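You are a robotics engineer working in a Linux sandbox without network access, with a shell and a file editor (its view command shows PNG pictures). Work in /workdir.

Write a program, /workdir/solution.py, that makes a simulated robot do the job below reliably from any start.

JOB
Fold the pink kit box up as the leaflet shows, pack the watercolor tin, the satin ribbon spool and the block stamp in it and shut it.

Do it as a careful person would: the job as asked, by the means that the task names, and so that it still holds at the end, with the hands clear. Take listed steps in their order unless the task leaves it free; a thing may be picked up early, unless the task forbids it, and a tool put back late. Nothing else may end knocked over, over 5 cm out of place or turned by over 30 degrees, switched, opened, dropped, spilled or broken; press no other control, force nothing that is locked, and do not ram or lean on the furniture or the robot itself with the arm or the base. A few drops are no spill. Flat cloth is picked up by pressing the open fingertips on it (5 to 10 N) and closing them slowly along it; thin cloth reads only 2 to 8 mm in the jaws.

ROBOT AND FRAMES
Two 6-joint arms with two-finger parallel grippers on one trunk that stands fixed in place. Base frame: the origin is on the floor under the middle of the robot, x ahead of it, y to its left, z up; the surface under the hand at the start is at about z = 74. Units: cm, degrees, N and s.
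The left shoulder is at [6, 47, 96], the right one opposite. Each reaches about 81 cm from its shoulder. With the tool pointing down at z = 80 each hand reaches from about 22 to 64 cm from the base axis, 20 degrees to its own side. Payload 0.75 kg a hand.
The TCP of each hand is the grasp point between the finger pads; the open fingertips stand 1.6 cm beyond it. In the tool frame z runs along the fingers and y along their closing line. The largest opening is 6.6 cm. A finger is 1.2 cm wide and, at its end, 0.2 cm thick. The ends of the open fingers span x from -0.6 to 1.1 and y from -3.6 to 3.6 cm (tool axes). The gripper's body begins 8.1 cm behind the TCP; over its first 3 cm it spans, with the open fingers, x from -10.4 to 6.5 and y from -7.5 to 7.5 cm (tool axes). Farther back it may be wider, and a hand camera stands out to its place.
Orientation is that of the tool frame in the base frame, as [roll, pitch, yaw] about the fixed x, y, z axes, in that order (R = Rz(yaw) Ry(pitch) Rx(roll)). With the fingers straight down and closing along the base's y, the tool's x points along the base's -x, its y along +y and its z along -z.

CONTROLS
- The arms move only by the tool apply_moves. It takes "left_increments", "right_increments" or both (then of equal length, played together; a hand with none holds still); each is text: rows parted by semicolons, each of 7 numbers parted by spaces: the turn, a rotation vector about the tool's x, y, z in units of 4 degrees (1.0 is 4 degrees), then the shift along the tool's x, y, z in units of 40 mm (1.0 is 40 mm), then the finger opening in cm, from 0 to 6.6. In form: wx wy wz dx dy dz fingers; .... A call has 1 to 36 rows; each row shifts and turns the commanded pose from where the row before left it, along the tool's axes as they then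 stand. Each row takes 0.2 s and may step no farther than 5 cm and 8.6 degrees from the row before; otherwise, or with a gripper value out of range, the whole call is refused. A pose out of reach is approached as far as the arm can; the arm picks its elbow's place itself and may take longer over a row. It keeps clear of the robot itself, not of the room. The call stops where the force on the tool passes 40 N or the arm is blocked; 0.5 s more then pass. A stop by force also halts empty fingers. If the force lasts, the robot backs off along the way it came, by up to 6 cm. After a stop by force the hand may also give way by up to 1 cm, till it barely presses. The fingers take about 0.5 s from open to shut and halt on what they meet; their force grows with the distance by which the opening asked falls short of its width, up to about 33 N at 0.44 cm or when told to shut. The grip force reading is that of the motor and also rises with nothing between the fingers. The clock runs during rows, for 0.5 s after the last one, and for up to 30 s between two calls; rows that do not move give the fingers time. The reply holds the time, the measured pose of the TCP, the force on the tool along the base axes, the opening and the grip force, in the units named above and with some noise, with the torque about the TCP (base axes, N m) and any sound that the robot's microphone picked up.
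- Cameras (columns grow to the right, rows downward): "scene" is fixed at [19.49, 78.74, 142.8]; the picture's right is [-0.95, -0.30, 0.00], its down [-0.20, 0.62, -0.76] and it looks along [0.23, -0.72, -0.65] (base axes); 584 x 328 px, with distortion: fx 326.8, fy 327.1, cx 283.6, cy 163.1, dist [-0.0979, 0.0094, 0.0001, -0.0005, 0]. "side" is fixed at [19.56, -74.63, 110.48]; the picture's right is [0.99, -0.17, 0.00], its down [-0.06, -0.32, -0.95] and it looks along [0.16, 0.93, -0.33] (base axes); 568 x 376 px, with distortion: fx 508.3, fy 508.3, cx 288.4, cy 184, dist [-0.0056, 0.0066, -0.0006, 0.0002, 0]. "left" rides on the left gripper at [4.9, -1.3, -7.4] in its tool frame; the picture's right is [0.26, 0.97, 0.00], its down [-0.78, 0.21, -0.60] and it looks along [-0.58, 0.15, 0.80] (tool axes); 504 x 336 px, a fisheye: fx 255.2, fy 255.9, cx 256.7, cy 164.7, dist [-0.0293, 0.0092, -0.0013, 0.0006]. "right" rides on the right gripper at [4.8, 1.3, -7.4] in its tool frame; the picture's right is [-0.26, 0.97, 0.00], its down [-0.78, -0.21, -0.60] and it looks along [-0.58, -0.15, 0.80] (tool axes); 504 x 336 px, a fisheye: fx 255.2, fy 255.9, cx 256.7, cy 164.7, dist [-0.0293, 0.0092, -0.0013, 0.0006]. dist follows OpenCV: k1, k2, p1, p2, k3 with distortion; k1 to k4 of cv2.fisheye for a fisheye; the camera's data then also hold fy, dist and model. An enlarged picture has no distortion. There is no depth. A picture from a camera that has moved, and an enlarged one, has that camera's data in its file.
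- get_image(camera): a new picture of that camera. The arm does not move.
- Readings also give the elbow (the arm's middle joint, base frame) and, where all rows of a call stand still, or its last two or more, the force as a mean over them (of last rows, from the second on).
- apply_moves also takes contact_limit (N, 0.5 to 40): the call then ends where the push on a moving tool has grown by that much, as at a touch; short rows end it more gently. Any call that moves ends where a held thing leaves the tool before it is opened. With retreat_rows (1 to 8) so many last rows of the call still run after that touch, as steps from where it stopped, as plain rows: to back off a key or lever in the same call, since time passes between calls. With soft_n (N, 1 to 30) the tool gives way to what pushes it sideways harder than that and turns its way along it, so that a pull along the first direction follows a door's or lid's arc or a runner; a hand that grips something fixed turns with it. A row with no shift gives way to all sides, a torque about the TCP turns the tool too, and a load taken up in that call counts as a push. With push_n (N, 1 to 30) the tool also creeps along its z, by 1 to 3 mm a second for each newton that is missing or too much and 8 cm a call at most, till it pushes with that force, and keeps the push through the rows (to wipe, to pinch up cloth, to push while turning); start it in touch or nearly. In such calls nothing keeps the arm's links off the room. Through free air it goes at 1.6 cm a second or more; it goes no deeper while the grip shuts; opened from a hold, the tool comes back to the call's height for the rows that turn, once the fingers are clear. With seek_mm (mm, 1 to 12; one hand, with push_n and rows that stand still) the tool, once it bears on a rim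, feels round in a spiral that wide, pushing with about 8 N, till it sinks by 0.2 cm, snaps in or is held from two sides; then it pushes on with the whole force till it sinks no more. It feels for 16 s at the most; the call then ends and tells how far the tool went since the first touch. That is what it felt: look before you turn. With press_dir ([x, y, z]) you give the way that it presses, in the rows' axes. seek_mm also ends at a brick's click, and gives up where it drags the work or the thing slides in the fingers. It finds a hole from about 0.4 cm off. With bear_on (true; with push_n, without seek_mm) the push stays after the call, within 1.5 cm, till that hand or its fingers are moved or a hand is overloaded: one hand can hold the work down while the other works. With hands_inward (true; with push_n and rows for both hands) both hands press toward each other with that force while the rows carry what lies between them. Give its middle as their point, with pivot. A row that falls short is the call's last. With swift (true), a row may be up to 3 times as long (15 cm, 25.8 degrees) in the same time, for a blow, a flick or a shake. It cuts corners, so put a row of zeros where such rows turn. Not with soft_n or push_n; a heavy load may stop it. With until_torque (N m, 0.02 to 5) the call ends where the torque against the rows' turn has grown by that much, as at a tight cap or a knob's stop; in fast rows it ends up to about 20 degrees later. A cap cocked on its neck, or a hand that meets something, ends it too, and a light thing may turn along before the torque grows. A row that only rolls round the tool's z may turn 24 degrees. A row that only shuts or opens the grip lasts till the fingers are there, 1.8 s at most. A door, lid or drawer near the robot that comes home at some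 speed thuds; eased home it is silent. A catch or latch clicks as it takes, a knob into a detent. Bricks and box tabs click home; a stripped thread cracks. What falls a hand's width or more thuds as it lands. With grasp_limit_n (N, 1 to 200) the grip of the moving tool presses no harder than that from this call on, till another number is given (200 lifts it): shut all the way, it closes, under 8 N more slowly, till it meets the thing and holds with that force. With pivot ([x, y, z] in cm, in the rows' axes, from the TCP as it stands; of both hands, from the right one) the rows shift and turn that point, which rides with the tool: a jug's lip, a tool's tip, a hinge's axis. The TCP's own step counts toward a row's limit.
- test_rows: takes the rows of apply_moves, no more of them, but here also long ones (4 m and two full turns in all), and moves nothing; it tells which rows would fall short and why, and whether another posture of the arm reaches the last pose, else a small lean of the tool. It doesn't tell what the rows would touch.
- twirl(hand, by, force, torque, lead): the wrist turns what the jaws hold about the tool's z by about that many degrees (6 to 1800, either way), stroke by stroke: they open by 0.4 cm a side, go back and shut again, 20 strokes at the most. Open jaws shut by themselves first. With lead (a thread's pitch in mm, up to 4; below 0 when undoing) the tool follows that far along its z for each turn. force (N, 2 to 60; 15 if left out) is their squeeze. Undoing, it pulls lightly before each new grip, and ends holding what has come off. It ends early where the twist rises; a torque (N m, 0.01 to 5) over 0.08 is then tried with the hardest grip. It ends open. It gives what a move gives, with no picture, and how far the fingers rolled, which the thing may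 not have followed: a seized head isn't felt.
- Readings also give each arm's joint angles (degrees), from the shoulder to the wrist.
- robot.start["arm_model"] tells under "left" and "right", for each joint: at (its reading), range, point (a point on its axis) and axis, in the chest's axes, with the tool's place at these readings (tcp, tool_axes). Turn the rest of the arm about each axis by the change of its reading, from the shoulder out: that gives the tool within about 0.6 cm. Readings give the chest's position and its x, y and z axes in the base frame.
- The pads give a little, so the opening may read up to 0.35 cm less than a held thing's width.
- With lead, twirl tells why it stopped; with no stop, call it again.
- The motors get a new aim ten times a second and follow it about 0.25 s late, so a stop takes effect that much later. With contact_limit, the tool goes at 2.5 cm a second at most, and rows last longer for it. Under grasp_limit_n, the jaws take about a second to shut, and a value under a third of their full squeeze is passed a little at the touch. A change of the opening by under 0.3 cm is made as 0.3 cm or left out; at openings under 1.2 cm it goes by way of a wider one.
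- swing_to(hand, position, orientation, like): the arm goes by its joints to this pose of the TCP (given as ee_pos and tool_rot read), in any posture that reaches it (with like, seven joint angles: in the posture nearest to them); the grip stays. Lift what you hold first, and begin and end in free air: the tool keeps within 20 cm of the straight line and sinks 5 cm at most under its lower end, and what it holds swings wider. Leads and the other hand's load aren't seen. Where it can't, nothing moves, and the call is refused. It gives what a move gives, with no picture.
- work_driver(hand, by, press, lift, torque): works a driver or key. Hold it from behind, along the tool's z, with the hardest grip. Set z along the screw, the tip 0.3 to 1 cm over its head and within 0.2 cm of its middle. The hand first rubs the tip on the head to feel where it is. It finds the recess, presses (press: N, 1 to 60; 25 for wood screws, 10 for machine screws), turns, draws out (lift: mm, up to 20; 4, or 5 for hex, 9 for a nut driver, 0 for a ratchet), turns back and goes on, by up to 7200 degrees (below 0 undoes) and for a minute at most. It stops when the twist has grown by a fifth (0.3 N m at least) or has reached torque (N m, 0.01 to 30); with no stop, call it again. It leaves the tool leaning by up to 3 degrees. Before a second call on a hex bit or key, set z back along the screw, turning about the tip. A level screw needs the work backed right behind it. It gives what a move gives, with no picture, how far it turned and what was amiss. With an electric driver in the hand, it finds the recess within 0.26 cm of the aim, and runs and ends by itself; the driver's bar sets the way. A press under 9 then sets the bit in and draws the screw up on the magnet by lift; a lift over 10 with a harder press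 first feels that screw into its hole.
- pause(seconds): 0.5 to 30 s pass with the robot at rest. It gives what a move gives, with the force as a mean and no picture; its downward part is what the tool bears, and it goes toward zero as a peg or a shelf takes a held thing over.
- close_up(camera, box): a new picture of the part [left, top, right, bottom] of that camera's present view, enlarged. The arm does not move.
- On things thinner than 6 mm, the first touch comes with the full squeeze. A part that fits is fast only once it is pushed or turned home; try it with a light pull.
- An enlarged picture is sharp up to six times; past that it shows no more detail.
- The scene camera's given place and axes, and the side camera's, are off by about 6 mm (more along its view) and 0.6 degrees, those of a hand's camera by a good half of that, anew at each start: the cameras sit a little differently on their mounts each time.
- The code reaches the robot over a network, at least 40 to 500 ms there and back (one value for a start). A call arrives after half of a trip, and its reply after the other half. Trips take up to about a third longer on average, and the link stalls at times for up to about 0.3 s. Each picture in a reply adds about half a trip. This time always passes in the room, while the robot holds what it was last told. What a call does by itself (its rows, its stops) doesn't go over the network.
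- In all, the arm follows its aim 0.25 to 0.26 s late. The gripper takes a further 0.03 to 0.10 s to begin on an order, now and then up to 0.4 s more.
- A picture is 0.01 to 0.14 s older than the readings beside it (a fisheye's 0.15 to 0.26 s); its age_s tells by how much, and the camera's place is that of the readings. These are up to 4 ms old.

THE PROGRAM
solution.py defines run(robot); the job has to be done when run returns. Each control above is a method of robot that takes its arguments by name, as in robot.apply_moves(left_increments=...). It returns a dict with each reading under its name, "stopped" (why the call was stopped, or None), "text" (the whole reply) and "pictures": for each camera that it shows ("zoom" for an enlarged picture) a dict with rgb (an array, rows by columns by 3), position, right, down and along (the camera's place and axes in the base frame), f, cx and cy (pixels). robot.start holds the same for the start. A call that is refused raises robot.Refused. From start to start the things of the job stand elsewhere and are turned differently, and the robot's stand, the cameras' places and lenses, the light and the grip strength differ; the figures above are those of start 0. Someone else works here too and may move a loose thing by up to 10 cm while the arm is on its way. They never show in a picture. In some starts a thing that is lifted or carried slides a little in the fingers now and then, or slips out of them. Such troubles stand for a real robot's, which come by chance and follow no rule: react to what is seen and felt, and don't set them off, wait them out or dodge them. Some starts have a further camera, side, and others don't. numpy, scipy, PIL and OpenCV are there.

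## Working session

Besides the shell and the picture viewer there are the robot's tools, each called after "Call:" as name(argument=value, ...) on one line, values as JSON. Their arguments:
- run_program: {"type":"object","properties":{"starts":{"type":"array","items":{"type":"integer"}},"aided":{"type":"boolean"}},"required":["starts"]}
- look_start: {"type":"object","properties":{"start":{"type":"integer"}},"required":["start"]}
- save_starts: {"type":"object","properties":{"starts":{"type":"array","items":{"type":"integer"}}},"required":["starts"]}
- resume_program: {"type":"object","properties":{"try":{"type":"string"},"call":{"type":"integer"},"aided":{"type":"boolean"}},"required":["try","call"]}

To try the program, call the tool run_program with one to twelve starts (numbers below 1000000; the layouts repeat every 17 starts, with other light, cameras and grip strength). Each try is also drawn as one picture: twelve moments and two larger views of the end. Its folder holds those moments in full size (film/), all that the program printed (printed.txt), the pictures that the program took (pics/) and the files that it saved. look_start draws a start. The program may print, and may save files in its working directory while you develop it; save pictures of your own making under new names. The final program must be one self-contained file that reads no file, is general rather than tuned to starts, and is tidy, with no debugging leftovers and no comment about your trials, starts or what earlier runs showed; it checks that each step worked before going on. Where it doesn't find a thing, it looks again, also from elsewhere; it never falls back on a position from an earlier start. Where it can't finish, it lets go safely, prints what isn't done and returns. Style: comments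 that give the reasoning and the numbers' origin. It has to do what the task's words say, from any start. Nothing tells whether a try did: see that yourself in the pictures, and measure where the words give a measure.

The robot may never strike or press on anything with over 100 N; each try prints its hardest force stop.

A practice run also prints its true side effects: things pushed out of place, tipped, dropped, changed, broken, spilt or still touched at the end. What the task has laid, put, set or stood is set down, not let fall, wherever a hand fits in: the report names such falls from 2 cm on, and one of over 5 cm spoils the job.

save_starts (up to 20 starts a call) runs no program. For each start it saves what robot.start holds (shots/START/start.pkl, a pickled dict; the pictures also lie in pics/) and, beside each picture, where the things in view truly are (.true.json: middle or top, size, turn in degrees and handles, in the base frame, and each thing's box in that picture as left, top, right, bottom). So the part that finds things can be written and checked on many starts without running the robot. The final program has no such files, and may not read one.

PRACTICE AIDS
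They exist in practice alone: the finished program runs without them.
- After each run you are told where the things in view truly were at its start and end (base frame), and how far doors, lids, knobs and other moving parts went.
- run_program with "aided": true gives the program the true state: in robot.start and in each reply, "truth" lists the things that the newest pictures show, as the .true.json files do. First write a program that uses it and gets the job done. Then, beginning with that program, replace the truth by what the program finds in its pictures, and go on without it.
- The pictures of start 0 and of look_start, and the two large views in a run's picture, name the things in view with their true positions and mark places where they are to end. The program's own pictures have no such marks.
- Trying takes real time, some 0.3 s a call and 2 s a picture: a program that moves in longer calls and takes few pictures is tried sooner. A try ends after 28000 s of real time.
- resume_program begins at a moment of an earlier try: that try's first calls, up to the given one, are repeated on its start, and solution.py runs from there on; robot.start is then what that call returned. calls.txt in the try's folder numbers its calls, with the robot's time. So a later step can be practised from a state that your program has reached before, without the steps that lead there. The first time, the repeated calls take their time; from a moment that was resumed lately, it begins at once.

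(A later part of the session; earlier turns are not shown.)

```bash
cd /workdir && cat src/a_base.py src/b_model.py src/c_arm.py
```

```text
import copy
import re
from collections import Counter

import numpy as np
import cv2
from scipy.spatial.transform import Rotation
from scipy.optimize import least_squares
from scipy.ndimage import map_coordinates


# ---------------------------------------------------------------- geometry (cm, degrees)

def vec(*x):
    return np.array(x, float)


def unit(v):
    v = np.asarray(v, float)
    return v / max(np.linalg.norm(v), 1e-12)


def rot(axis, deg):
    return cv2.Rodrigues(unit(axis) * np.radians(deg))[0]


def rotvec(R):
    return np.degrees(Rotation.from_matrix(R).as_rotvec())


def from_rotvec(w):
    return cv2.Rodrigues(np.radians(np.asarray(w, float)))[0]


def frame(R=None, p=(0, 0, 0)):
    T = np.eye(4)
    if R is not None:
        T[:3, :3] = R
    T[:3, 3] = p
    return T


def inv(T):
    return frame(T[:3, :3].T, -T[:3, :3].T @ T[:3, 3])


def apply(T, pts):
    return np.asarray(pts, float) @ T[:3, :3].T + T[:3, 3]


def turn_about(point, axis, deg):
    R = rot(axis, deg)
    return frame(R, np.asarray(point, float) - R @ point)


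def twist(x):
    """Frame from a shift (x[:3]) and a rotation vector (x[3:6])."""
    return frame(from_rotvec(x[3:6]), x[:3])


def untwist(T):
    return np.r_[T[:3, 3], rotvec(T[:3, :3])]


def blend(A, B, s):
    w = rotvec(A[:3, :3].T @ B[:3, :3])
    return frame(A[:3, :3] @ from_rotvec(w * s), A[:3, 3] + s * (B[:3, 3] - A[:3, 3]))


def gap_between(A, B):
    """Distance and angle between two poses."""
    return np.linalg.norm(A[:3, 3] - B[:3, 3]), np.linalg.norm(rotvec(A[:3, :3].T @ B[:3, :3]))


def shifted(T, d):
    return frame(T[:3, :3], T[:3, 3] + d)


def flat_pose(x, y, z, yaw):
    return frame(rot(Z, yaw), (x, y, z))


def yaw_of(T):
    return np.degrees(np.arctan2(T[1, 0], T[0, 0]))


def wrap(deg, period=360.0):
    return (deg + period / 2) % period - period / 2


X, Y, Z = np.eye(3)


# ---------------------------------------------------------------- cameras

class Picture:
    """A picture with its lens; pose takes camera axes (right, down, along) to the base frame."""

    def __init__(self, data):
        self.rgb = np.asarray(data["rgb"])
        self.h, self.w = self.rgb.shape[:2]
        u, _, vt = np.linalg.svd(np.array([data["right"], data["down"], data["along"]], float).T)
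        self.pose = frame(u @ vt, data["position"])
        self.f = vec(data["f"], data.get("fy", data["f"]))
        self.c = vec(data["cx"], data["cy"])
        self.fisheye = data.get("model") == "fisheye"
        self.dist = np.array(data["dist"], float) if data.get("dist") is not None else None

    def project(self, pts, pose=None):
        """Pixels of points; those behind the lens or past its valid field land far outside."""
        P = apply(inv(self.pose if pose is None else pose), pts)
        rho = np.maximum(np.hypot(P[..., 0], P[..., 1]), 1e-9)
        theta = np.arctan2(rho, P[..., 2])
        if self.fisheye:
            k, t2 = self.dist, theta ** 2
            xy = P[..., :2] * (theta * (1 + t2 * (k[0] + t2 * (k[1] + t2 * (k[2] + t2 * k[3])))) / rho)[..., None]
        else:
            xy = P[..., :2] / np.maximum(P[..., 2:], 1e-3)
            if self.dist is not None:
                xy = self._distort(np.clip(xy, -1.6, 1.6))
        return np.where((theta < 1.4)[..., None], xy * self.f + self.c, -1e4)

    def _distort(self, xy):
        k1, k2, p1, p2, k3 = self.dist
        x, y = xy[..., 0], xy[..., 1]
        r2 = x * x + y * y
        g = 1 + r2 * (k1 + r2 * (k2 + r2 * k3))
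        return np.stack([x * g + 2 * p1 * x * y + p2 * (r2 + 2 * x * x),
                         y * g + p1 * (r2 + 2 * y * y) + 2 * p2 * x * y], -1)

    def rays(self, px, pose=None):
        xy = (np.asarray(px, float) - self.c) / self.f
        if self.fisheye:
            rho = np.maximum(np.hypot(xy[..., 0], xy[..., 1]), 1e-9)
            k, theta = self.dist, rho.copy()
            for _ in range(8):
                t2 = theta ** 2
                theta = rho / (1 + t2 * (k[0] + t2 * (k[1] + t2 * (k[2] + t2 * k[3]))))
            d = np.concatenate([xy * (np.sin(theta) / rho)[..., None], np.cos(theta)[..., None]], -1)
        else:
            und = xy.copy()
            if self.dist is not None:
                for _ in range(12):
                    und += xy - self._distort(und)
            d = np.concatenate([und, np.ones_like(und[..., :1])], -1)
            d /= np.linalg.norm(d, axis=-1, keepdims=True)
        return d @ (self.pose if pose is None else pose)[:3, :3].T

    def inside(self, px, margin=2):
        return ((px[..., 0] >= margin) & (px[..., 0] <= self.w - 1 - margin) &
                (px[..., 1] >= margin) & (px[..., 1] <= self.h - 1 - margin))


# ---------------------------------------------------------------- arm kinematics

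class Chain:
    """The six working joints of an arm (the model's third joint is fixed), in the base frame."""
    USED = [0, 1, 3, 4, 5, 6]

    def __init__(self, start, side):
        m = start["arm_model"][side]
        chest = frame(np.array(start["chest axes"], float).T, start["chest position"])
        self.q0 = np.array(m["at"], float)[self.USED]
        self.lo, self.hi = np.array(m["range"], float)[self.USED].T
        self.points = apply(chest, np.array(m["point"], float)[self.USED])
        self.axes = np.array([unit(chest[:3, :3] @ m["axis"][i]) for i in self.USED])
        u, _, vt = np.linalg.svd(np.array(m["tool_axes"], float).T)
        self.tool0 = chest @ frame(u @ vt, m["tcp"])

    def links(self, q):
        """Tool pose, and each joint's point and axis."""
        T, points, axes = np.eye(4), [], []
        for p, a, d in zip(self.points, self.axes, np.asarray(q) - self.q0):
            points.append(apply(T, p))
            axes.append(T[:3, :3] @ a)
            T = T @ turn_about(p, a, d)
        return T @ self.tool0, np.array(points), np.array(axes)

    def fk(self, q):
        return self.links(q)[0]

    def jacobian(self, q):
        """Tool pose and its change (cm, degrees; base axes) for a degree of each joint."""
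        T, points, axes = self.links(q)
        return T, np.vstack([np.radians(np.cross(axes, T[:3, 3] - points)).T, axes.T])

    def ik(self, goal, q, steps=30):
        """Joints nearest to q that reach goal, and the remaining miss (cm; a degree counts 0.2)."""
        q = np.array(q, float)
        weight = vec(1, 1, 1, 0.2, 0.2, 0.2)
        for _ in range(steps):
            T, J = self.jacobian(q)
            e = weight * np.r_[goal[:3, 3] - T[:3, 3], rotvec(goal[:3, :3] @ T[:3, :3].T)]
            if np.linalg.norm(e) < 2e-3:
                break
            J = J * weight[:, None]
            dq = np.linalg.solve(J.T @ J + 1e-5 * np.eye(6), J.T @ e)
            q = np.clip(q + dq / max(1.0, np.abs(dq).max() / 20), self.lo, self.hi)
        return q, np.linalg.norm(e)


# ---------------------------------------------------------------- the kit box
# Box frame: origin in the middle of the floor panel, in the board's middle plane; x (u) across
# the blank, y (v) toward the lid, z up. Sizes are those of the die-cut, measured on the flat blank.

HALF = 0.14                    # half the board's thickness
SIDE_U, WALL_V, EAR_V, HEIGHT = 8.65, 7.65, 7.33, 6.3
LID_U, LID_LEN, ROLL = 8.22, 14.3, 0.67


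class Panel:
    """Outline in the flat blank, starting with the two ends of the hinge; cut lists the free edges."""

    def __init__(self, parent, hinge, axis, outline, creases=()):
        self.parent, self.hinge, self.axis = parent, vec(*hinge, 0), np.asarray(axis, float)
        self.outline = np.array(outline, float)
        self.cut = [i for i in range(1, len(outline)) if i not in creases]


def make_panels():
    def mirrored(half):
        return [(-half[0][0], half[0][1])] + half + [(-u, v) for u, v in half[:0:-1]]

    top = WALL_V + HEIGHT
    p = {"floor": Panel(None, (0, 0), Z, mirrored([(SIDE_U, -WALL_V), (SIDE_U, WALL_V)]), (1, 2, 3))}
    for s, n in ((-1, "L"), (1, "R")):
        p["side" + n] = Panel("floor", (s * SIDE_U, 0), -s * Y, [
            (s * SIDE_U, -EAR_V), (s * SIDE_U, EAR_V), (s * 14.88, EAR_V), (s * 14.88, -EAR_V)], (1, 3))
        for e, m in ((-1, "front"), (1, "back")):
            p[m + "ear" + n] = Panel("side" + n, (s * 11.8, e * EAR_V), e * X, [(s * u, e * v) for u, v in [
                (8.92, EAR_V), (14.72, EAR_V), (14.72, 11.3), (13.72, 13.22), (8.92, 13.22)]])
    p["front"] = Panel("floor", (0, -WALL_V), -X, mirrored([(8.72, -WALL_V), (8.72, -top)]), (2,))
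    p["rim"] = Panel("front", (0, -top), -X, mirrored([(8.35, -top), (8.35, -top - ROLL)]), (2,))
    p["inner"] = Panel("rim", (0, -top - ROLL), -X, mirrored([
        (8.35, -top - ROLL), (8.1, -20.6), (6.5, -20.6), (6.3, -20.87), (3.2, -20.87), (3.0, -20.6)]))
    p["back"] = Panel("floor", (0, WALL_V), X, mirrored([(8.62, WALL_V), (8.62, top)]), (2,))
    p["lid"] = Panel("back", (0, top), X, mirrored([(LID_U, top), (LID_U, top + LID_LEN)]), (1, 2, 3))
    for s, n in ((-1, "L"), (1, "R")):
        p["wing" + n] = Panel("lid", (s * LID_U, 21), -s * Y, [(s * u, v) for u, v in [
            (LID_U, 14.63), (LID_U, 27.55), (13.65, 25.5), (13.65, 20.7), (12.6, 18.8), (11.4, 17.0),
            (10.25, 15.6), (9.1, 14.8)]])
    p["flap"] = Panel("lid", (0, top + LID_LEN), X, mirrored([(7.7, top + LID_LEN), (6.57, 33.7)]))
    return p


PANELS = make_panels()
HINGES = [n for n in PANELS if n != "floor"]


def panel_frames(angles):
    """For each panel the frame that takes flat-blank points to the box frame."""
    frames = {"floor": np.eye(4)}
    for n in HINGES:
        p = PANELS[n]
        frames[n] = frames[p.parent] @ turn_about(p.hinge, p.axis, angles[n])
    return frames


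def in_polygon(poly, pts):
    x, y = pts[:, 0, None], pts[:, 1, None]
    a, b = poly, np.roll(poly, -1, 0)
    crossing = (a[:, 1] > y) != (b[:, 1] > y)
    at = a[:, 0] + (y - a[:, 1]) * (b[:, 0] - a[:, 0]) / np.where(b[:, 1] == a[:, 1], 1e-9, b[:, 1] - a[:, 1])
    return (crossing & (x < at)).sum(1) % 2 == 1


def first_panel(frames, origin, dirs):
    """Distance along each ray (box frame) to the first panel; infinite where it meets none."""
    best = np.full(len(dirs), np.inf)
    for n, p in PANELS.items():
        back = inv(frames[n])
        o, d = apply(back, origin), dirs @ back[:3, :3].T
        t = (np.sign(o[2]) * HALF - o[2]) / np.where(np.abs(d[:, 2]) < 1e-6, 1e-6, d[:, 2])
        hit = (t > 0) & (t < best) & in_polygon(p.outline, o[:2] + d[:, :2] * t[:, None])
        best[hit] = t[hit]
    return best


def edge_samples(spacing=0.5):
    """Points along all edges: panel index, flat position, outward normal, and face (a cut edge
    has an entry for each of its two faces, -1 and 1; a crease has one, 0)."""
    out = []
    for i, p in enumerate(PANELS.values()):
        poly = p.outline
        turn = np.sign(np.sum(poly[:, 0] * np.roll(poly[:, 1], -1) - poly[:, 1] * np.roll(poly[:, 0], -1)))
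        for k in range(len(poly)):
            a, b = poly[k], poly[(k + 1) % len(poly)]
            count = int(np.linalg.norm(b - a) / spacing)
            t = unit(b - a)
            out += [(i, *(a + (b - a) * (j + 0.5) / count), 0, turn * t[1], -turn * t[0], 0, face)
                    for j in range(count) for face in ((-1, 1) if k in p.cut else (0,))]
    a = np.array(out, float)
    return a[:, 0].astype(int), a[:, 1:4], a[:, 4:7], a[:, 7]


EDGE_PANEL, EDGE_POINT, EDGE_NORMAL, EDGE_FACE = edge_samples()


def place(frames, panel, pts):
    """Flat-blank points of the given panels in the box frame."""
    T = np.array([frames[n] for n in PANELS])[panel]
    return np.einsum("nij,nj->ni", T[:, :3, :3], pts) + T[:, :3, 3]


# ---------------------------------------------------------------- one arm: where it is, how to aim it

DOWN = np.diag([-1.0, 1.0, -1.0])      # fingers down, closing along the base's y
TIP = vec(0.33, 0, 1.6)                # middle of the fingers' end edge, in the tool frame
WRIST = vec(0, 0, -20)                 # where the last three joints meet, in the tool frame
ARM_LENGTH = 58.0                      # shoulder to wrist, with the elbow still a little bent
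OPEN = 6.6
STIFFNESS = vec(0.85, 4.0, 4.0, 1.3, 0.7, 0.18)      # N m for a degree that a joint trails its command


class Trouble(Exception):
    """The job cannot go on."""


class Slipped(Trouble):
    """A carried thing has left the fingers."""


def gravity_torque(tool, points, axes):
    """N m on each joint, from rough link masses (kg); the filters scale it to the real arm."""
    masses = [(1, 0.8, 0.3 * points[1] + 0.7 * points[2]), (2, 0.32, (points[2] + points[3]) / 2),
              (3, 0.41, (points[3] + points[4]) / 2), (4, 0.12, (points[4] + points[5]) / 2),
              (5, 0.6, apply(tool, (-1.5, 0, -11)))]
    lever = np.zeros((6, 3))
    for link, m, p in masses:
        lever[:link + 1] += m * (p - points[:link + 1])
    return -0.0981 * (axes[:, 0] * lever[:, 1] - axes[:, 1] * lever[:, 0])


def lean_and_twist(R):
    """An orientation as a lean of the fingers from straight down (rotation vector) after a twist."""
    axis = np.cross(-Z, R[:, 2])
    lean = unit(axis) * np.degrees(np.arctan2(np.linalg.norm(axis), -R[2, 2]))
    return np.r_[lean, yaw_of(from_rotvec(-lean) @ R @ DOWN.T)]


def carried(r):
    """Takes a shift and turn about a point to the shift and turn of the point r away from it."""
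    K = np.eye(6)
    K[:3, 3:] = np.radians(np.cross(np.eye(3), r)).T
    return K


def nudged(T, e):
    """T shifted by e[:3] and turned by e[3:] about its own origin, in base axes."""
    return frame(from_rotvec(e[3:6]) @ T[:3, :3], T[:3, 3] + e[:3])


class Arm:
    """Two linear models stand between a wish and a command, both learnt while working.

    The true hand differs from its reading by offsets of the tool, the foot and the joints and by
    flex under weight (`offsets`, kept by the Tracker). The reading trails the command by each
    joint's friction, by sag and by what is unknown of the first command (`lag`, kept here).
    """
    OFFSET_SD = np.r_[0.4, 0.4, 0.4, 0.7, 0.7, 3.0, 0.4, 0.4, 0.4, 0.4, 0.4, 0.4,
                      0.8, 0.8, 0.8, 2.0, 2.0, 0.1, 0.2, 0.8, 0.8, 0.5]

    def __init__(self, start, side):
        self.side, self.chain = side, Chain(start, side)
        self.offsets = np.zeros(len(self.OFFSET_SD))
        self.mount = np.eye(4)          # error of the camera's seat, in the tool frame
        self.q = self.chain.q0
        self.update(start)
        self.gap = OPEN
        self.friction = np.zeros(6)     # the side of its dead band that each joint is on, -1 to 1
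        # Dead bands (degrees), first command's error, sag (degrees per N m), local bias.
        self.lag = np.r_[0.07, 0.9, 0.5, 0.28, 0.27, 0.24, 0, 0, 0.8, 0, 0, 0, 0.16, 0.08, 0.8, 0.8, 0, np.zeros(6)]
        self.lag_cov = np.diag(np.r_[0.04, 0.15, 0.15, 0.08, 0.08, 0.06, 0.2, 0.2, 0.4, 0.8, 0.8, 0.3,
                                     0.05, 0.1, 0.6, 0.6, 1.0, [0.1] * 6] ** 2)
        self.cmd, self.q_cmd, self.q_wish = self.read.copy(), self.q.copy(), self.q.copy()
        self.anchor = self.read[:3, 3].copy()
        self.wish = self.true()
        self.touching = False
        self.load = np.zeros(6)         # what the tool is asked to exert: N and N cm about the TCP
        self.lead = np.zeros(6)         # the joints' lead that exerts it

    def update(self, reply):
        s = self.side
        self.read = frame(Rotation.from_euler("xyz", reply[s + "_tool_rot"], degrees=True).as_matrix(),
                          reply[s + "_ee_pos"])
        self.q = self.chain.ik(self.read, np.array(reply[s + "_joint angles"])[Chain.USED], 3)[0]
        self.opening = reply[s + "_finger_gap"]
        self.force = np.array(reply[s + "_force"], float)

    def offset_basis(self, q):
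        T, J = self.chain.jacobian(q)
        g = gravity_torque(*self.chain.links(q))
        return np.hstack([np.kron(np.eye(2), T[:3, :3]), carried(T[:3, 3] - self.chain.points[1]),
                          J[:, :5], (J * g)[:, 1:]])

    def true(self):
        """Where the tool truly is."""
        return nudged(self.read, self.offset_basis(self.q) @ self.offsets)

    def solve(self, pose, q):
        """Joint readings at which the tool truly has this pose, and the miss."""
        for _ in range(2):
            e = self.offset_basis(q) @ self.offsets
            q, miss = self.chain.ik(frame(from_rotvec(-e[3:]) @ pose[:3, :3], pose[:3, 3] - e[:3]), q)
        return q, miss

    def way_to(self, point):
        """The level direction from the shoulder to a point, and how far that is."""
        away = (point - self.chain.points[1]) * (1, 1, 0)
        return unit(away), np.linalg.norm(away)

    def in_reach(self, pose):
        """The pose, drawn level toward the shoulder as far as it is beyond the arm's length."""
        wrist = apply(pose, WRIST)
        way, far = self.way_to(wrist)
        most = np.sqrt(max(ARM_LENGTH ** 2 - (wrist[2] - self.chain.points[1, 2]) ** 2, 0))
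        return shifted(pose, min(most - far, 0) * way)

    def strain(self, pose):
        """A cost for the posture at this pose: stretched, near a joint's end, or with the wrist
        straight, where it would spin. Infinite where the pose is out of easy reach."""
        away = apply(pose, WRIST) - self.chain.points[1]
        spin, azimuth = lean_and_twist(pose[:3, :3])[3], np.degrees(np.arctan2(away[1], away[0]))
        if np.linalg.norm(away) > ARM_LENGTH or abs(spin) > 140:
            return np.inf
        s = self.chain.axes[0, 2]
        q, miss = self.chain.ik(pose, (s * azimuth, 30, 80, 0, 60, np.clip(s * (azimuth - spin), -170, 170)), 12)
        if miss > 0.1 or not (q[1] < 68 and 12 < q[4] < 115 and abs(q[3]) < 85 and abs(q[5]) < 160):
            return np.inf
        return max(45 - q[2], 0) / 10 + max(35 - q[4], 0) / 10 + abs(q[5]) / 90

    def lag_basis(self, q, friction):
        T, J = self.chain.jacobian(q)
        g = gravity_torque(*self.chain.links(q))
        soft_inverse = np.linalg.solve(J.T @ J + 2e-3 * np.eye(6), J.T)
        return np.hstack([-np.diag(friction), soft_inverse @ carried(T[:3, 3] - self.anchor),
                          np.diag(g)[:, 1:], np.eye(6)])

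    def row(self, pose, gap, load):
        """The row that brings the tool truly to pose; commands lead by the lag and by the load."""
        q, miss = self.solve(pose, self.q_wish)
        if miss > 0.3:
            raise Trouble("the %s hand cannot reach %s" % (self.side, np.round(pose[:3, 3], 1)))
        step = q - self.q_wish
        lead = self.chain.jacobian(q)[1].T @ (load * vec(1, 1, 1, *[np.pi / 180] * 3)) * 0.573 / STIFFNESS
        self.friction = np.clip(self.friction + (step + 0.2 * (lead - self.lead)) / 0.12, -1, 1)
        self.load, self.lead = load, lead
        self.lag_cov[17:, 17:] += np.eye(6) * 0.0012 * np.abs(step).max()
        self.q_cmd = q + lead - self.lag_basis(q, self.friction) @ self.lag
        new = self.chain.fk(self.q_cmd)
        x = untwist(inv(self.cmd) @ new)
        x /= max(1.0, np.linalg.norm(x[:3]) / 4.9, np.linalg.norm(x[3:]) / 8.5)
        self.cmd, self.q_wish, self.wish, self.gap = self.cmd @ twist(x), q, pose, gap
        return " ".join("%.5f" % v for v in (*x[3:] / 4, *x[:3] / 4, gap))

    def learn_lag(self):
        """After a move through free air, the lag that was left tells the model's terms."""
        H = self.lag_basis(self.q, self.friction)
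        noise = np.diag(0.07 ** 2 + ((1 - np.abs(self.friction)) * self.lag[:6]) ** 2)
        K = self.lag_cov @ H.T @ np.linalg.inv(H @ self.lag_cov @ H.T + noise)
        self.lag = self.lag + K @ (self.q - self.q_cmd - H @ self.lag)
        self.lag_cov = self.lag_cov - K @ H @ self.lag_cov

    def restart(self, at):
        """A stop makes the pose that was measured then the new command."""
        self.cmd, self.anchor = at.copy(), at[:3, 3].copy()
        self.lag[6:12] = self.lag_cov[6:12, :] = self.lag_cov[:, 6:12] = 0
        self.lag_cov[6:12, 6:12] = np.diag([0.3, 0.3, 0.5, 1, 1, 1])

    def give_up(self):
        """The wish becomes the pose where the tool is, with no load."""
        self.q_cmd, self.q_wish, self.wish = self.q.copy(), self.q.copy(), self.true()
        self.load, self.lead = np.zeros(6), np.zeros(6)
```

```bash
cd /workdir && cat src/d_track.py src/d_x_things.py src/e_bot.py
```

```text
# ---------------------------------------------------------------- finding the box in pictures

TABLE_Z = 74.0
LOCKED = 0.01       # how well the angle of a fold is known that the tabs hold fast
PINK = 0.085        # a tint halfway between the table's and the box's


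def sample(image, px):
    return map_coordinates(image, [px[..., 1], px[..., 0]], order=int(image.dtype != bool), mode="nearest")


def peak(values, offsets):
    """For each row the offset and height of its highest inner value, refined by a parabola."""
    k, i = values[:, 1:-1].argmax(1) + 1, np.arange(len(values))
    a, b, c = values[i, k - 1], values[i, k], values[i, k + 1]
    fine = np.clip(0.5 * (a - c) / np.minimum(a - 2 * b + c, -1e-6), -1, 1)
    return offsets[k] + fine * (offsets[1] - offsets[0]), b


def image_normals(project, pts, along, outward):
    px = project(pts)
    t, o = project(pts + 0.03 * along) - px, project(pts + 0.03 * outward) - px
    n = np.stack([t[:, 1], -t[:, 0]], 1)
    n /= np.maximum(np.linalg.norm(n, axis=1, keepdims=True), 1e-9)
    return px, n * np.where((n * o).sum(1) < 0, -1, 1)[:, None]


def seat_camera(arm, pic):
    """The camera's error on its mount, from the outline of the open fingers; None if unclear."""
    pts, along, out = [], [], []
    for s in (-1, 1):
        # The fingers' outline as this camera sees it: outer edge, end edge, inner edge (tool frame).
        for a, b, o, n in (((0.87, 3.71, 1.3), (1.33, 4.62, -0.9), Z, 10), ((0.62, 3.307, 1.6), (0.04, 3.307, 1.6), Z, 6),
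                           ((-0.29, 3.35, 1.2), (-1.58, 3.7, -2.4), -Y, 12)):
            a, b = vec(*a) * (1, s, 1), vec(*b) * (1, s, 1)
            pts += list(np.linspace(a, b, n))
            along += [unit(b - a)] * n
            out += [o * (1, s, 1)] * n
    pts, along, out = map(np.array, (pts, along, out))
    grey = cv2.GaussianBlur(pic.rgb.astype(np.float32).mean(2), (0, 0), 0.7)
    seat = inv(arm.read) @ pic.pose
    x = np.zeros(6)
    for reach in (30, 25, 15, 8, 4, 3):
        px, n = image_normals(lambda p: pic.project(p, nudged(seat, x)), pts, along, out)
        s = np.arange(-reach - 1, reach + 1.01, 0.5)
        prof = sample(grey, px[:, None] + n[:, None] * s[:, None])
        d, step = peak(prof[:, 4:] - prof[:, :-4], s[2:-2])
        ok, c = step > 15, max(reach / 2, 1.5)

        def residuals(x):
            e = (((pic.project(pts, nudged(seat, x)) - px) * n).sum(1) - d)[ok] / 0.5
            return np.r_[np.sign(e) * c * np.sqrt(np.log1p((e / c) ** 2)), x / vec(.35, .35, .35, .3, .3, .3)]
        x = least_squares(residuals, x).x
    good = np.sum(np.abs(residuals(x)[:-6]) < 1)
    return nudged(seat, x) @ inv(seat) if good > 0.75 * len(pts) else None


def ancestors(name):
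    return [] if name == "floor" else ancestors(PANELS[name].parent) + [name]


MOVED_BY = np.array([[h in ancestors(n) for h in HINGES] for n in PANELS], float)


class View(Picture):
    """A picture with its camera's name, the arm's posture, and what is pink or robot in it."""

    def __init__(self, data, name, arm=None):
        super().__init__(data)
        self.name = name
        if arm:
            self.read, self.basis = arm.read, arm.offset_basis(arm.q)
        self.classify()

    def classify(self):
        rgb = cv2.GaussianBlur(self.rgb.astype(np.float32), (0, 0), 0.7)
        bright = rgb.max(2)
        level = np.percentile(bright, 85)
        # Magenta against green: near 0 for wood, grey and black, and linear in a blur's mix.
        self.pink = (rgb[..., 0] + rgb[..., 2]) / 2 - rgb[..., 1]
        smooth = cv2.GaussianBlur(rgb, (0, 0), 1.5)
        dark = (bright < 0.3 * level) | ((bright < 0.6 * level) & (np.ptp(smooth, axis=2) < 0.25 * bright))
        self.robot = cv2.dilate(cv2.morphologyEx(dark.astype(np.uint8), cv2.MORPH_OPEN, np.ones((7, 7))), np.ones((5, 5))) > 0
        self.wood = (smooth[..., 1] - smooth[..., 2] > 0.13 * bright) & ~self.robot
        tint = self.pink / (bright + 20)
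        self.tint = tint - (np.median(tint[self.wood]) if self.wood.mean() > 0.02 else -0.03)     # the table's is 0

    def plan(self, image, pose, T, lo, hi, step):
        """An image of this view laid on the xy plane of frame T (rows: y), and where that is in sight."""
        gx, gy = np.meshgrid(np.arange(lo[0], hi[0], step), np.arange(lo[1], hi[1], step))
        px = self.project(apply(T, np.stack([gx, gy, 0 * gx], -1)), pose).astype(np.float32)
        return cv2.remap(image, px[..., 0], px[..., 1], cv2.INTER_LINEAR), self.inside(px, 1)


class Edges:
    """The places in a view where, by the model, pink ends: at a cut edge or at a fold's skyline."""

    def __init__(self, view, pose, box, angles):
        self.view, self.pose, self.box, self.frames = view, pose, box, panel_frames(angles)
        panel, face = EDGE_PANEL, EDGE_FACE
        R = np.array([(box @ self.frames[n])[:3, :3] for n in PANELS])[panel]
        out, normal = np.einsum("nij,nj->ni", R, EDGE_NORMAL), R[:, :, 2]
        W = apply(box, place(self.frames, panel, EDGE_POINT))
        sight = W - pose[:3, 3]
        distance = np.linalg.norm(sight, axis=1)
        sight /= distance[:, None]
        across = np.cross(np.cross(out, normal), sight)
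        across /= np.maximum(np.linalg.norm(across, axis=1, keepdims=True), 1e-6)
        # The bare edge of the board isn't pink: where it shows, both its sides are ends of pink.
        bare = (face != 0) & ((out * sight).sum(1) < 0)
        way = np.where(bare[:, None], -face[:, None] * normal, out)
        across *= np.sign((across * way).sum(1))[:, None]
        W += HALF * np.where((face == 0)[:, None], across, face[:, None] * normal)
        px = view.project(W, pose)
        moves = np.stack([view.project(W + 0.02 * a, pose) - px for a in np.eye(3)], 1) / 0.02
        t = np.einsum("nij,ni->nj", moves, np.cross(out, normal))
        n = np.c_[t[:, 1], -t[:, 0]] / np.maximum(np.linalg.norm(t, axis=1, keepdims=True), 1e-9)
        n *= np.sign(np.einsum("nij,ni,nj->n", moves, across, n))[:, None]
        g = np.einsum("nij,nj->ni", moves, n)       # pixels across the edge for a cm
        width = 2 * HALF * np.abs((g * normal).sum(1)) * bare
        ok = view.inside(px, 4) & ((face * (normal * sight).sum(1) <= 0) | (width > 2))
        i = np.flatnonzero(ok)
        scale = np.linalg.norm(g[i], axis=1)

        def depth(d):
            rays = view.rays(px[i] + n[i] * d[:, None], inv(box) @ pose)
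            return first_panel(self.frames, apply(inv(box), pose[:3, 3]), rays)
        inner = depth(-np.maximum(2.5, np.where(face[i] == 0, 0.3, 0.08) * scale))
        outer = depth(np.maximum(2.5, 0.1 * scale))
        ok[i] = np.isfinite(inner) & (inner > distance[i] - 1) & (
            np.isinf(outer) | ((width[i] > 2.5) & (outer > distance[i] - 1)))
        ok &= ~view.robot[tuple(np.clip(px[:, ::-1], 0, (view.h - 1, view.w - 1)).astype(int).T)]
        self.panel, self.W, self.px, self.n, self.g = panel[ok], W[ok], px[ok], n[ok], g[ok]
        self.sd = np.hypot(0.4, 0.03 * np.linalg.norm(self.g, axis=1))

    def find(self, reach):
        """For each place the offset (pixels) of the best end of pink within reach, and if there is one."""
        most = np.ceil(reach.max(initial=3)) + 3
        s = np.arange(-most, most + 0.01, 0.5)
        q = self.px[:, None] + self.n[:, None] * s[:, None]
        pink, tint, free = (sample(im, q) for im in (self.view.pink, self.view.tint, ~self.view.robot))
        end = (tint[:, :-8] > PINK) & (tint[:, 8:] < 0.7 * tint[:, :-8]) & free[:, 4:-4]
        off = s[4:-4] / reach[:, None]
        drop = pink[:, 2:-6] - pink[:, 6:-2]
        i = np.arange(len(drop))
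        k = (drop * end * (np.abs(off) <= 1) * (1 - 0.6 * off ** 2))[:, 1:-1].argmax(1) + 1
        near = np.clip(k[:, None] + np.arange(-2, 3), 0, drop.shape[1] - 1)
        d, height = peak(drop[i[:, None], near], np.arange(-1, 1.1, 0.5))
        return s[4:-4][k] + d, end[i, k] & (np.abs(off[i, k]) <= 1) & (height > 4)

    def match(self, cov):
        """Offsets of the edges found, with their weights and their change with camera, box and folds."""
        def turned(point):
            return np.radians(np.cross(self.W - point, self.g))
        hinges = [(self.box @ self.frames[h], PANELS[h]) for h in HINGES]
        folds = np.array([turned(apply(T, p.hinge)) @ (T[:3, :3] @ p.axis) for T, p in hinges]).T
        J = np.hstack([-self.g, -turned(self.pose[:3, 3]), self.g, turned(self.box[:3, 3]), folds * MOVED_BY[self.panel]])
        d, found = self.find(np.clip(2.5 * np.sqrt(np.einsum("ij,jk,ik->i", J, cov, J)) + 3 * self.sd + 1, 0, 45))
        self.met = found & (np.abs(d) < 3 * self.sd)
        return J[found], d[found], self.sd[found] ** -2


def box_frame(b):
    return frame(from_rotvec((b[3], b[4], 0)) @ rot(Z, b[5]), b[:3])


class Tracker:
    """One Kalman filter over the arms' offsets, the fixed cameras' errors, the box and its folds."""

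    def __init__(self, arms):
        self.arms = arms
        parts = [("left", Arm.OFFSET_SD), ("right", Arm.OFFSET_SD), ("scene", [0.7] * 3 + [0.5] * 3),
                 ("side", [0.7] * 3 + [0.5] * 3), ("box", [2, 2, 0.03, 0.02, 0.02, 4]), ("folds", [0.1] * len(HINGES))]
        self.at, n = {}, 0
        for name, sd in parts:
            self.at[name] = slice(n, n + len(sd))
            n += len(sd)
        self.x = np.zeros(n)
        self.x[self.at["box"].start + 2] = TABLE_Z + HALF
        self.cov = np.diag(np.concatenate([sd for _, sd in parts]) ** 2)
        self.panel, self.met = np.zeros(0, int), np.zeros(0, bool)      # the last fit's edge places

    def copy(self):
        other = copy.copy(self)
        other.x, other.cov = self.x.copy(), self.cov.copy()
        return other

    @property
    def box(self):
        return box_frame(self.x[self.at["box"]])

    @property
    def angles(self):
        return dict(zip(HINGES, self.x[self.at["folds"]]))

    def reset(self, i, value, sd):
        self.cov[i, :] = self.cov[:, i] = 0
        self.x[i], self.cov[i, i] = value, sd ** 2

    def expect_fold(self, name, angle, sd):
        self.reset(self.at["folds"].start + HINGES.index(name), angle, sd)

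    def loosen(self, cm=0.8, deg=2.5):
        """Between two looks the box may have slid, and its bent creases may have crept."""
        i = np.r_[self.at["box"].start + np.array([0, 1, 5]), self.at["folds"]]
        creeps = (np.abs(self.x[i[3:]]) > 3) & (self.cov[i[3:], i[3:]] > (2 * LOCKED) ** 2)
        self.cov[i, i] += np.r_[cm, cm, deg, 1.0 * creeps] ** 2

    def corners(self):
        frames = panel_frames(self.angles)
        return np.vstack([apply(self.box @ frames[n], np.c_[p.outline, 0 * p.outline[:, 0]]) for n, p in PANELS.items()])

    def camera(self, view):
        """A view's true pose, how it changes with the state, and what no model explains (sd)."""
        H, at = np.zeros((6, len(self.x))), self.at[view.name]
        if view.name in self.arms:
            tool = nudged(view.read, view.basis @ self.x[at])
            pose = tool @ self.arms[view.name].mount @ inv(view.read) @ view.pose
            H[:, at] = carried(pose[:3, 3] - tool[:3, 3]) @ view.basis
            return pose, H, [0.05] * 3 + [0.12] * 3
        H[:, at] = np.eye(6)
        return nudged(view.pose, self.x[at]), H, [0.01] * 6

    def place_box(self, pose, cm, deg):
        i = self.at["box"].start
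        for k, value, sd in ((0, pose[0, 3], cm), (1, pose[1, 3], cm), (5, yaw_of(pose), deg)):
            self.reset(i + k, value, sd)

    def fitted(self, views, rounds=6):
        """A copy whose model edges are fitted to these views."""
        poses, H, sd = zip(*[self.camera(view) for view in views])
        rest, n = np.eye(len(self.x))[self.at["box"].start:], 6 * len(views)
        H = np.vstack([*H, rest])
        S = H @ self.cov @ H.T + np.diag(np.concatenate([*sd, np.zeros(len(rest))]) ** 2)
        z0 = np.r_[np.zeros(n), rest @ self.x]
        z, Si, C = z0.copy(), np.linalg.inv(S), S
        picks = [np.eye(len(z))[np.r_[i:i + 6, n:len(z)]] for i in range(0, n, 6)]      # each view's unknowns
        for k in range(rounds):
            wide = S * 0.25 ** k        # the search narrows as the fit settles
            box, angles = box_frame(z[n:n + 6]), dict(zip(HINGES, z[n + 6:]))
            edges = [Edges(view, nudged(pose, P[:6] @ z), box, angles) for view, pose, P in zip(views, poses, picks)]
            J, d, w = zip(*[e.match(P @ (wide + 0.1 * C) @ P.T) for e, P in zip(edges, picks)])
            J, d, w = np.vstack([j @ P for j, P in zip(J, picks)]), np.concatenate(d), np.concatenate(w)
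            scale, step = 1 + 0.15 * ((J @ wide) * J).sum(1) * w, np.zeros(len(z))
            for _ in range(4):
                # Cauchy weights; neighbours share their errors, so each counts as a quarter.
                rw = w / (1 + (d - J @ step) ** 2 * w / (2 * scale)) * 0.25
                C = np.linalg.inv(Si + (J.T * rw) @ J)
                step = C @ ((J.T * rw) @ d - Si @ (z - z0))
            z += step
        new, K = self.copy(), self.cov @ H.T @ Si
        new.x += K @ (z - z0)
        new.cov -= K @ (S - C) @ K.T
        new.panel, new.met = np.concatenate([e.panel for e in edges]), np.concatenate([e.met for e in edges])
        return new

    def share(self, fold=None):
        """How many of the edge places in sight the fit has met: of all, or of those that a fold moves."""
        met = self.met if fold is None else self.met[MOVED_BY[self.panel, HINGES.index(fold)] > 0]
        return met.sum() / max(len(met), 40 if fold is None else 8)

    def score(self):
        return self.met.sum() - 0.7 * (~self.met).sum()

    def search(self, view, near=None):
        """Where on the table the box's outline covers most pink and has least around it: pose, score."""
        pose, step, lo = self.camera(view)[0], 0.5, vec(-15, -55)
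        plane = frame(p=(0, 0, TABLE_Z + 2 * HALF))
        tint = np.clip(view.tint / PINK - 1, -1, 1) * ~view.robot
        tint, seen = view.plan(tint.astype(np.float32), pose, plane, lo, (105, 95), step)
        tint, best = tint * seen, (None, 0)
        frames = panel_frames(self.angles)
        at = self.box[:3, 3] if near else vec(42, 15, TABLE_Z)
        for yaw in yaw_of(self.box) + np.arange(-near, near + 1, 2) if near else np.arange(-180, 180, 4):
            shape = np.zeros((160, 160), np.uint8)
            for n, p in PANELS.items():
                rays = apply(flat_pose(*at, yaw) @ frames[n], np.c_[p.outline, 0 * p.outline[:, 0]]) - pose[:3, 3]
                cast = pose[:3, 3] + rays * (plane[2, 3] - pose[2, 3]) / np.minimum(rays[:, 2:], -1)
                cv2.fillPoly(shape, [np.round(((cast - at)[:, :2] / step + 80) * 8).astype(np.int32)], 1, shift=3)
            template = 2.0 * shape - cv2.dilate(shape, np.ones((13, 13)))
            fit = cv2.matchTemplate(tint, template.astype(np.float32), cv2.TM_CCORR) / np.abs(template).sum()
            _, score, _, corner = cv2.minMaxLoc(fit)
            if score > best[1]:
                best = flat_pose(*lo + (vec(*corner) + 80) * step, TABLE_Z + HALF, yaw), score
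        return best


# ---------------------------------------------------------------- finding the things to pack

TIN, SPOOL, STAMP = "watercolor tin", "satin ribbon spool", "block stamp"
SIZE = {TIN: (10.0, 4.5, 1.6), SPOOL: (5.2, 5.2, 1.6), STAMP: (5.5, 3.6, 1.7)}
# The stamp has the table's colour, so it is known by its lettering: ink from 0 to 9, in cells of 1.5 mm.
LETTERING = (" 22 43 211 25     12            ",
             " 44 2612362351    35   2 1 1 1  ",
             " 442 5355945784   53  564525564 ",
             " 578263635 6754   61 3545655854 ",
             " 77565344628351  173346626735311",
             " 21 31112423 2    442142 22 3311")


def top_print(name, step):
    """The print on a thing's top, less a rim of 2 mm, with step cm to a pixel (rows: its y)."""
    w, h = (2 * int((size / 2 - 0.2) / step) + 1 for size in SIZE[name][:2])
    x, y = np.meshgrid((np.arange(3 * w) - 1.5 * w + 0.5) * step / 3, (np.arange(3 * h) - 1.5 * h + 0.5) * step / 3)
    im = np.empty((*x.shape, 3), np.float32)
    if name == TIN:
        im[:] = 220, 205, 180
        im[(np.abs(x) < 4.05) & (np.abs(y - 1.07) < 0.38)] = 135, 125, 105
        paints = (170, 32, 25), (215, 105, 30), (222, 185, 40), (55, 130, 55), (35, 130, 130), (55, 80, 165)
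        for i, paint in enumerate(paints):
            im[np.hypot(x - 1.45 * (i - 2.5), y + 0.9) < 0.6] = paint
    elif name == SPOOL:
        im[:] = 150, 120, 140
        for radius, colour in ((2.6, (115, 65, 145)), (1.72, (225, 215, 200)), (0.9, (180, 170, 160))):
            im[np.hypot(x, y) < radius] = colour
    else:
        ink = np.array([[float(c) for c in row.replace(" ", "0")] for row in LETTERING])
        im[:] = 200 - 10 * map_coordinates(ink, [2.5 - y / 0.15, 15.5 + x / 0.15], order=1)[..., None]
    return cv2.resize(im, (w, h), interpolation=cv2.INTER_AREA)


def match_print(name, view, pose, centre, radius, yaws, step):
    """The best matches of a thing's print within radius of centre, a point on its top: (score, pose)."""
    template = cv2.GaussianBlur(top_print(name, step), (0, 0), 0.8)
    h, w = template.shape[:2]
    half = (int((radius + SIZE[name][0] / 2) / step) + 0.5) * step
    px_size = np.linalg.norm(centre - pose[:3, 3]) / view.f[0]
    layers = np.dstack([cv2.GaussianBlur(view.rgb.astype(np.float32), (0, 0), max(0.5 * step / px_size, 0.3)),
                        np.where(view.robot, np.nan, view.tint)]).astype(np.float32)
    plan, seen = view.plan(layers, pose, frame(p=centre), (step / 2 - half,) * 2, (half, half), step)
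    plan = np.dstack([plan[..., :3], np.nan_to_num(plan[..., 3]), seen & np.isfinite(plan[..., 3])]).astype(np.float32)
    mid, matches = (len(plan) - 1) / 2, []
    for yaw in yaws:
        turn = cv2.getRotationMatrix2D((mid, mid), float(yaw), 1)
        rgb, rest = (cv2.warpAffine(np.ascontiguousarray(part), turn, plan.shape[:2]) for part in np.split(plan, [3], 2))
        fit = cv2.matchTemplate(rgb, template, cv2.TM_CCOEFF_NORMED)
        inner = np.s_[h // 2:-(h // 2), w // 2:-(w // 2)]
        mean, (tint, seen) = cv2.blur(rgb, (w, h))[inner], np.moveaxis(cv2.blur(rest, (w, h))[inner], 2, 0)
        contrast = np.sqrt(np.maximum(cv2.blur(rgb[..., 1] ** 2, (w, h))[inner] - mean[..., 1] ** 2, 0)) / (mean[..., 1] + 1)
        # A match takes no heed of contrast or mean colour, so wood grain and slots are ruled out by these.
        fit *= (seen > 0.9) & (contrast > 0.015)
        if name == STAMP:
            fit *= (contrast < 0.14) & (tint < 0.07) & (mean[..., 1] - mean[..., 2] > 0.08 * mean[..., 0])
        elif name == SPOOL:
            fit *= (contrast > 0.12) & (tint > 0.04)
        for row, column in np.argwhere((fit > 0.4) & (fit == cv2.dilate(fit, np.ones((h, h))))):
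            shift = rot(Z, yaw) @ vec(column + w // 2 - mid, row + h // 2 - mid, 0) * step
            matches.append((fit[row, column], flat_pose(*centre + shift - SIZE[name][2] * Z, yaw)))
    return sorted(matches, key=lambda m: -m[0])


def find_thing(name, view, pose, foot, radius):
    """The places within radius of foot where a view may show a thing, best first: (score, pose)."""
    up, tried, found = SIZE[name][2] * Z, [], []
    for _, rough in match_print(name, view, pose, foot + up, radius, [0] if name == SPOOL else range(0, 360, 10), 0.22):
        if len(tried) < 12 and all(cm > 1.5 or deg > 25 for cm, deg in (gap_between(rough, T) for T in tried)):
            tried.append(rough)
            yaws = [0] if name == SPOOL else yaw_of(rough) + np.arange(-9, 9.1, 1.5)
            found += match_print(name, view, pose, rough[:3, 3] + up, 0.6, yaws, 0.07)[:1]
    return sorted(found, key=lambda m: -m[0])


# ---------------------------------------------------------------- moving

class Path:
    """Rows for one hand, 0.2 s apart: true poses, openings, and the load that the tool exerts."""

    def __init__(self, arm):
        self.arm, self.rows = arm, []
        self.pose, self.gap, self.load = arm.wish, arm.gap, arm.load

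    def to(self, pose, speed=14.0, spin=35.0, push=None, at=TIP, gap=None, rows=1):
        """The tool's point `at` goes straight (cm/s, degrees/s), and ends pushing with `push` (N)."""
        a, b = (np.r_[apply(T, at), lean_and_twist(T[:3, :3])] for T in (self.pose, pose))
        n = max(int(max(np.linalg.norm((b - a)[:3]) / speed, np.linalg.norm((b - a)[3:]) / spin) / 0.2) + 1, rows)
        load = np.zeros(6) if push is None else np.r_[push, np.cross(pose[:3, :3] @ at, push)]
        gap = self.gap if gap is None else gap
        for s in np.arange(1, n + 1) / n:
            x = a + s * (b - a)         # never through a twist of 180 degrees, where the wrist ends
            T = frame(from_rotvec(x[3:6]) @ rot(Z, x[6]) @ DOWN, x[:3]) @ frame(p=-at)
            self.rows.append((T, self.gap + s * (gap - self.gap), self.load + s * (load - self.load)))
        self.pose, self.gap, self.load = pose, gap, load
        return self

    def through(self, poses, speed=4.0, spin=30.0):
        for pose in poses:
            self.to(pose, speed, spin)
        return self

    def over(self, pose, height, gap=None):
        """Up to that height of the fingertips, across, and down to pose."""
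        def raised(T):
            return self.arm.in_reach(shifted(T, max(TABLE_Z + height - apply(T, TIP)[2], 0) * Z))
        return self.to(raised(self.pose)).to(raised(pose), gap=gap).to(pose, 10)

    def by(self, shift, speed=10.0):
        return self.to(shifted(self.pose, shift), speed)

    def grip(self, gap, rows=0):
        self.gap = gap
        return self.wait(rows)

    def wait(self, rows):
        self.rows += [(self.pose, self.gap, self.load)] * rows
        return self


def tool(point, z, y, finger=0.0):
    """Tool pose with the fingers along z, closing as nearly along y as can be, and their end at point.
    finger is the place along the closing line of the fingertip that is meant (0: their middle)."""
    z = unit(z)
    y = unit(y - z * np.dot(y, z))
    R = np.column_stack([np.cross(y, z), y, z])
    return frame(R, point - R @ (TIP + finger * Y))


def hand(point, z, y, finger=0.0):
    """As tool(), but where the 0.96 cm long end edge slants, its lower corner has the point's height."""
    T = tool(point, z, y, finger)
    return shifted(T, 0.48 * abs(T[2, 0]) * Z)


def leaning(deg, toward):
    """The fingers' direction when the hand leans from the upright toward that level direction."""
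    return -np.cos(np.radians(deg)) * Z - np.sin(np.radians(deg)) * unit(toward)


def cis(deg):
    return np.cos(np.radians(deg)), np.sin(np.radians(deg))


class Bot:
    def __init__(self, robot):
        self.robot = robot
        self.arms = {side: Arm(robot.start, side) for side in ("left", "right")}
        self.left, self.right = self.arms["left"], self.arms["right"]
        self.track = Tracker(self.arms)
        self.heard = ""
        self.first = {name: View(data, name, self.arms.get(name)) for name, data in robot.start["pictures"].items()}

    def call(self, name, **arguments):
        reply = getattr(self.robot, name)(**arguments)
        self.heard += "".join(re.findall("heard:.*", reply["text"]))
        if "left_ee_pos" in reply:
            for arm in self.arms.values():
                arm.update(reply)
        return reply

    def play(self, *paths, free=True, carrying=False, **options):
        """Runs the paths together. free: the hands end in free air, so that their lag can be learnt."""
        count = max(len(p.rows) for p in paths)
        for p in paths:
            p.wait(count - len(p.rows))
            if not p.arm.touching:
                p.arm.q_wish = p.arm.q
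        done, playing = 0, list(paths)
        while done < count:
            part = range(done, done + -(-(count - done) // -(-(count - done) // 36)))
            before = {arm: arm.read for arm in self.arms.values()}
            plans = [copy.copy(p.arm) for p in playing]     # a row out of reach must leave the arms as they are
            rows = {a.side + "_increments": ";".join(a.row(*p.rows[i]) for i in part) for a, p in zip(plans, playing)}
            for a, p in zip(plans, playing):
                vars(p.arm).update(vars(a))
            reply = self.call("apply_moves", **rows, **options)
            short = re.search(".*out of reach.*", reply["text"])
            done, why = part.stop, short.group() if short else reply["stopped"]
            if not why:
                continue
            idle = [arm for arm in before if all(p.arm is not arm for p in paths)]
            for arm in before:
                arm.restart(before[arm] if arm in idle else arm.read)
            row = re.search(r"row (\d+)", why)
            lost = row and "left the tool" in why
            if carrying or not lost:        # card that gives way in the fingers ends a call too
                for p in paths:
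                    p.arm.give_up()
                raise (Slipped if lost else Trouble)("a move was stopped: " + why)
            done = min(part.start + int(row.group(1)), count - 2)
            playing = list(paths) + [Path(arm).wait(count) for arm in idle]
        for p in paths:
            p.arm.touching = not free
            if free:
                p.arm.learn_lag()
        return reply

    def settle(self, arm, pose=None, within=0.08, tries=4):
        """Small moves through free air until the fingertips are where they are wished."""
        pose = arm.wish if pose is None else pose
        for _ in range(tries):
            if np.linalg.norm(apply(arm.true(), TIP) - apply(pose, TIP)) < within:
                break
            self.play(Path(arm).to(pose).wait(1))

    def picture(self, name):
        return View(self.call("get_image", camera=name)["pictures"][name], name, self.arms.get(name))

    def zoom(self, name, points):
        """An enlarged picture of a fixed camera that holds these points."""
        full = self.first[name]
        px = full.project(points)
        lo = np.clip(px.min(0) - 4, 0, (full.w - 20, full.h - 20))
        box = [float(v) for v in (*lo, *np.clip(px.max(0) + 4, lo + 19, (full.w, full.h)))]
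        return View(self.call("close_up", camera=name, box=box)["pictures"]["zoom"], name)
```

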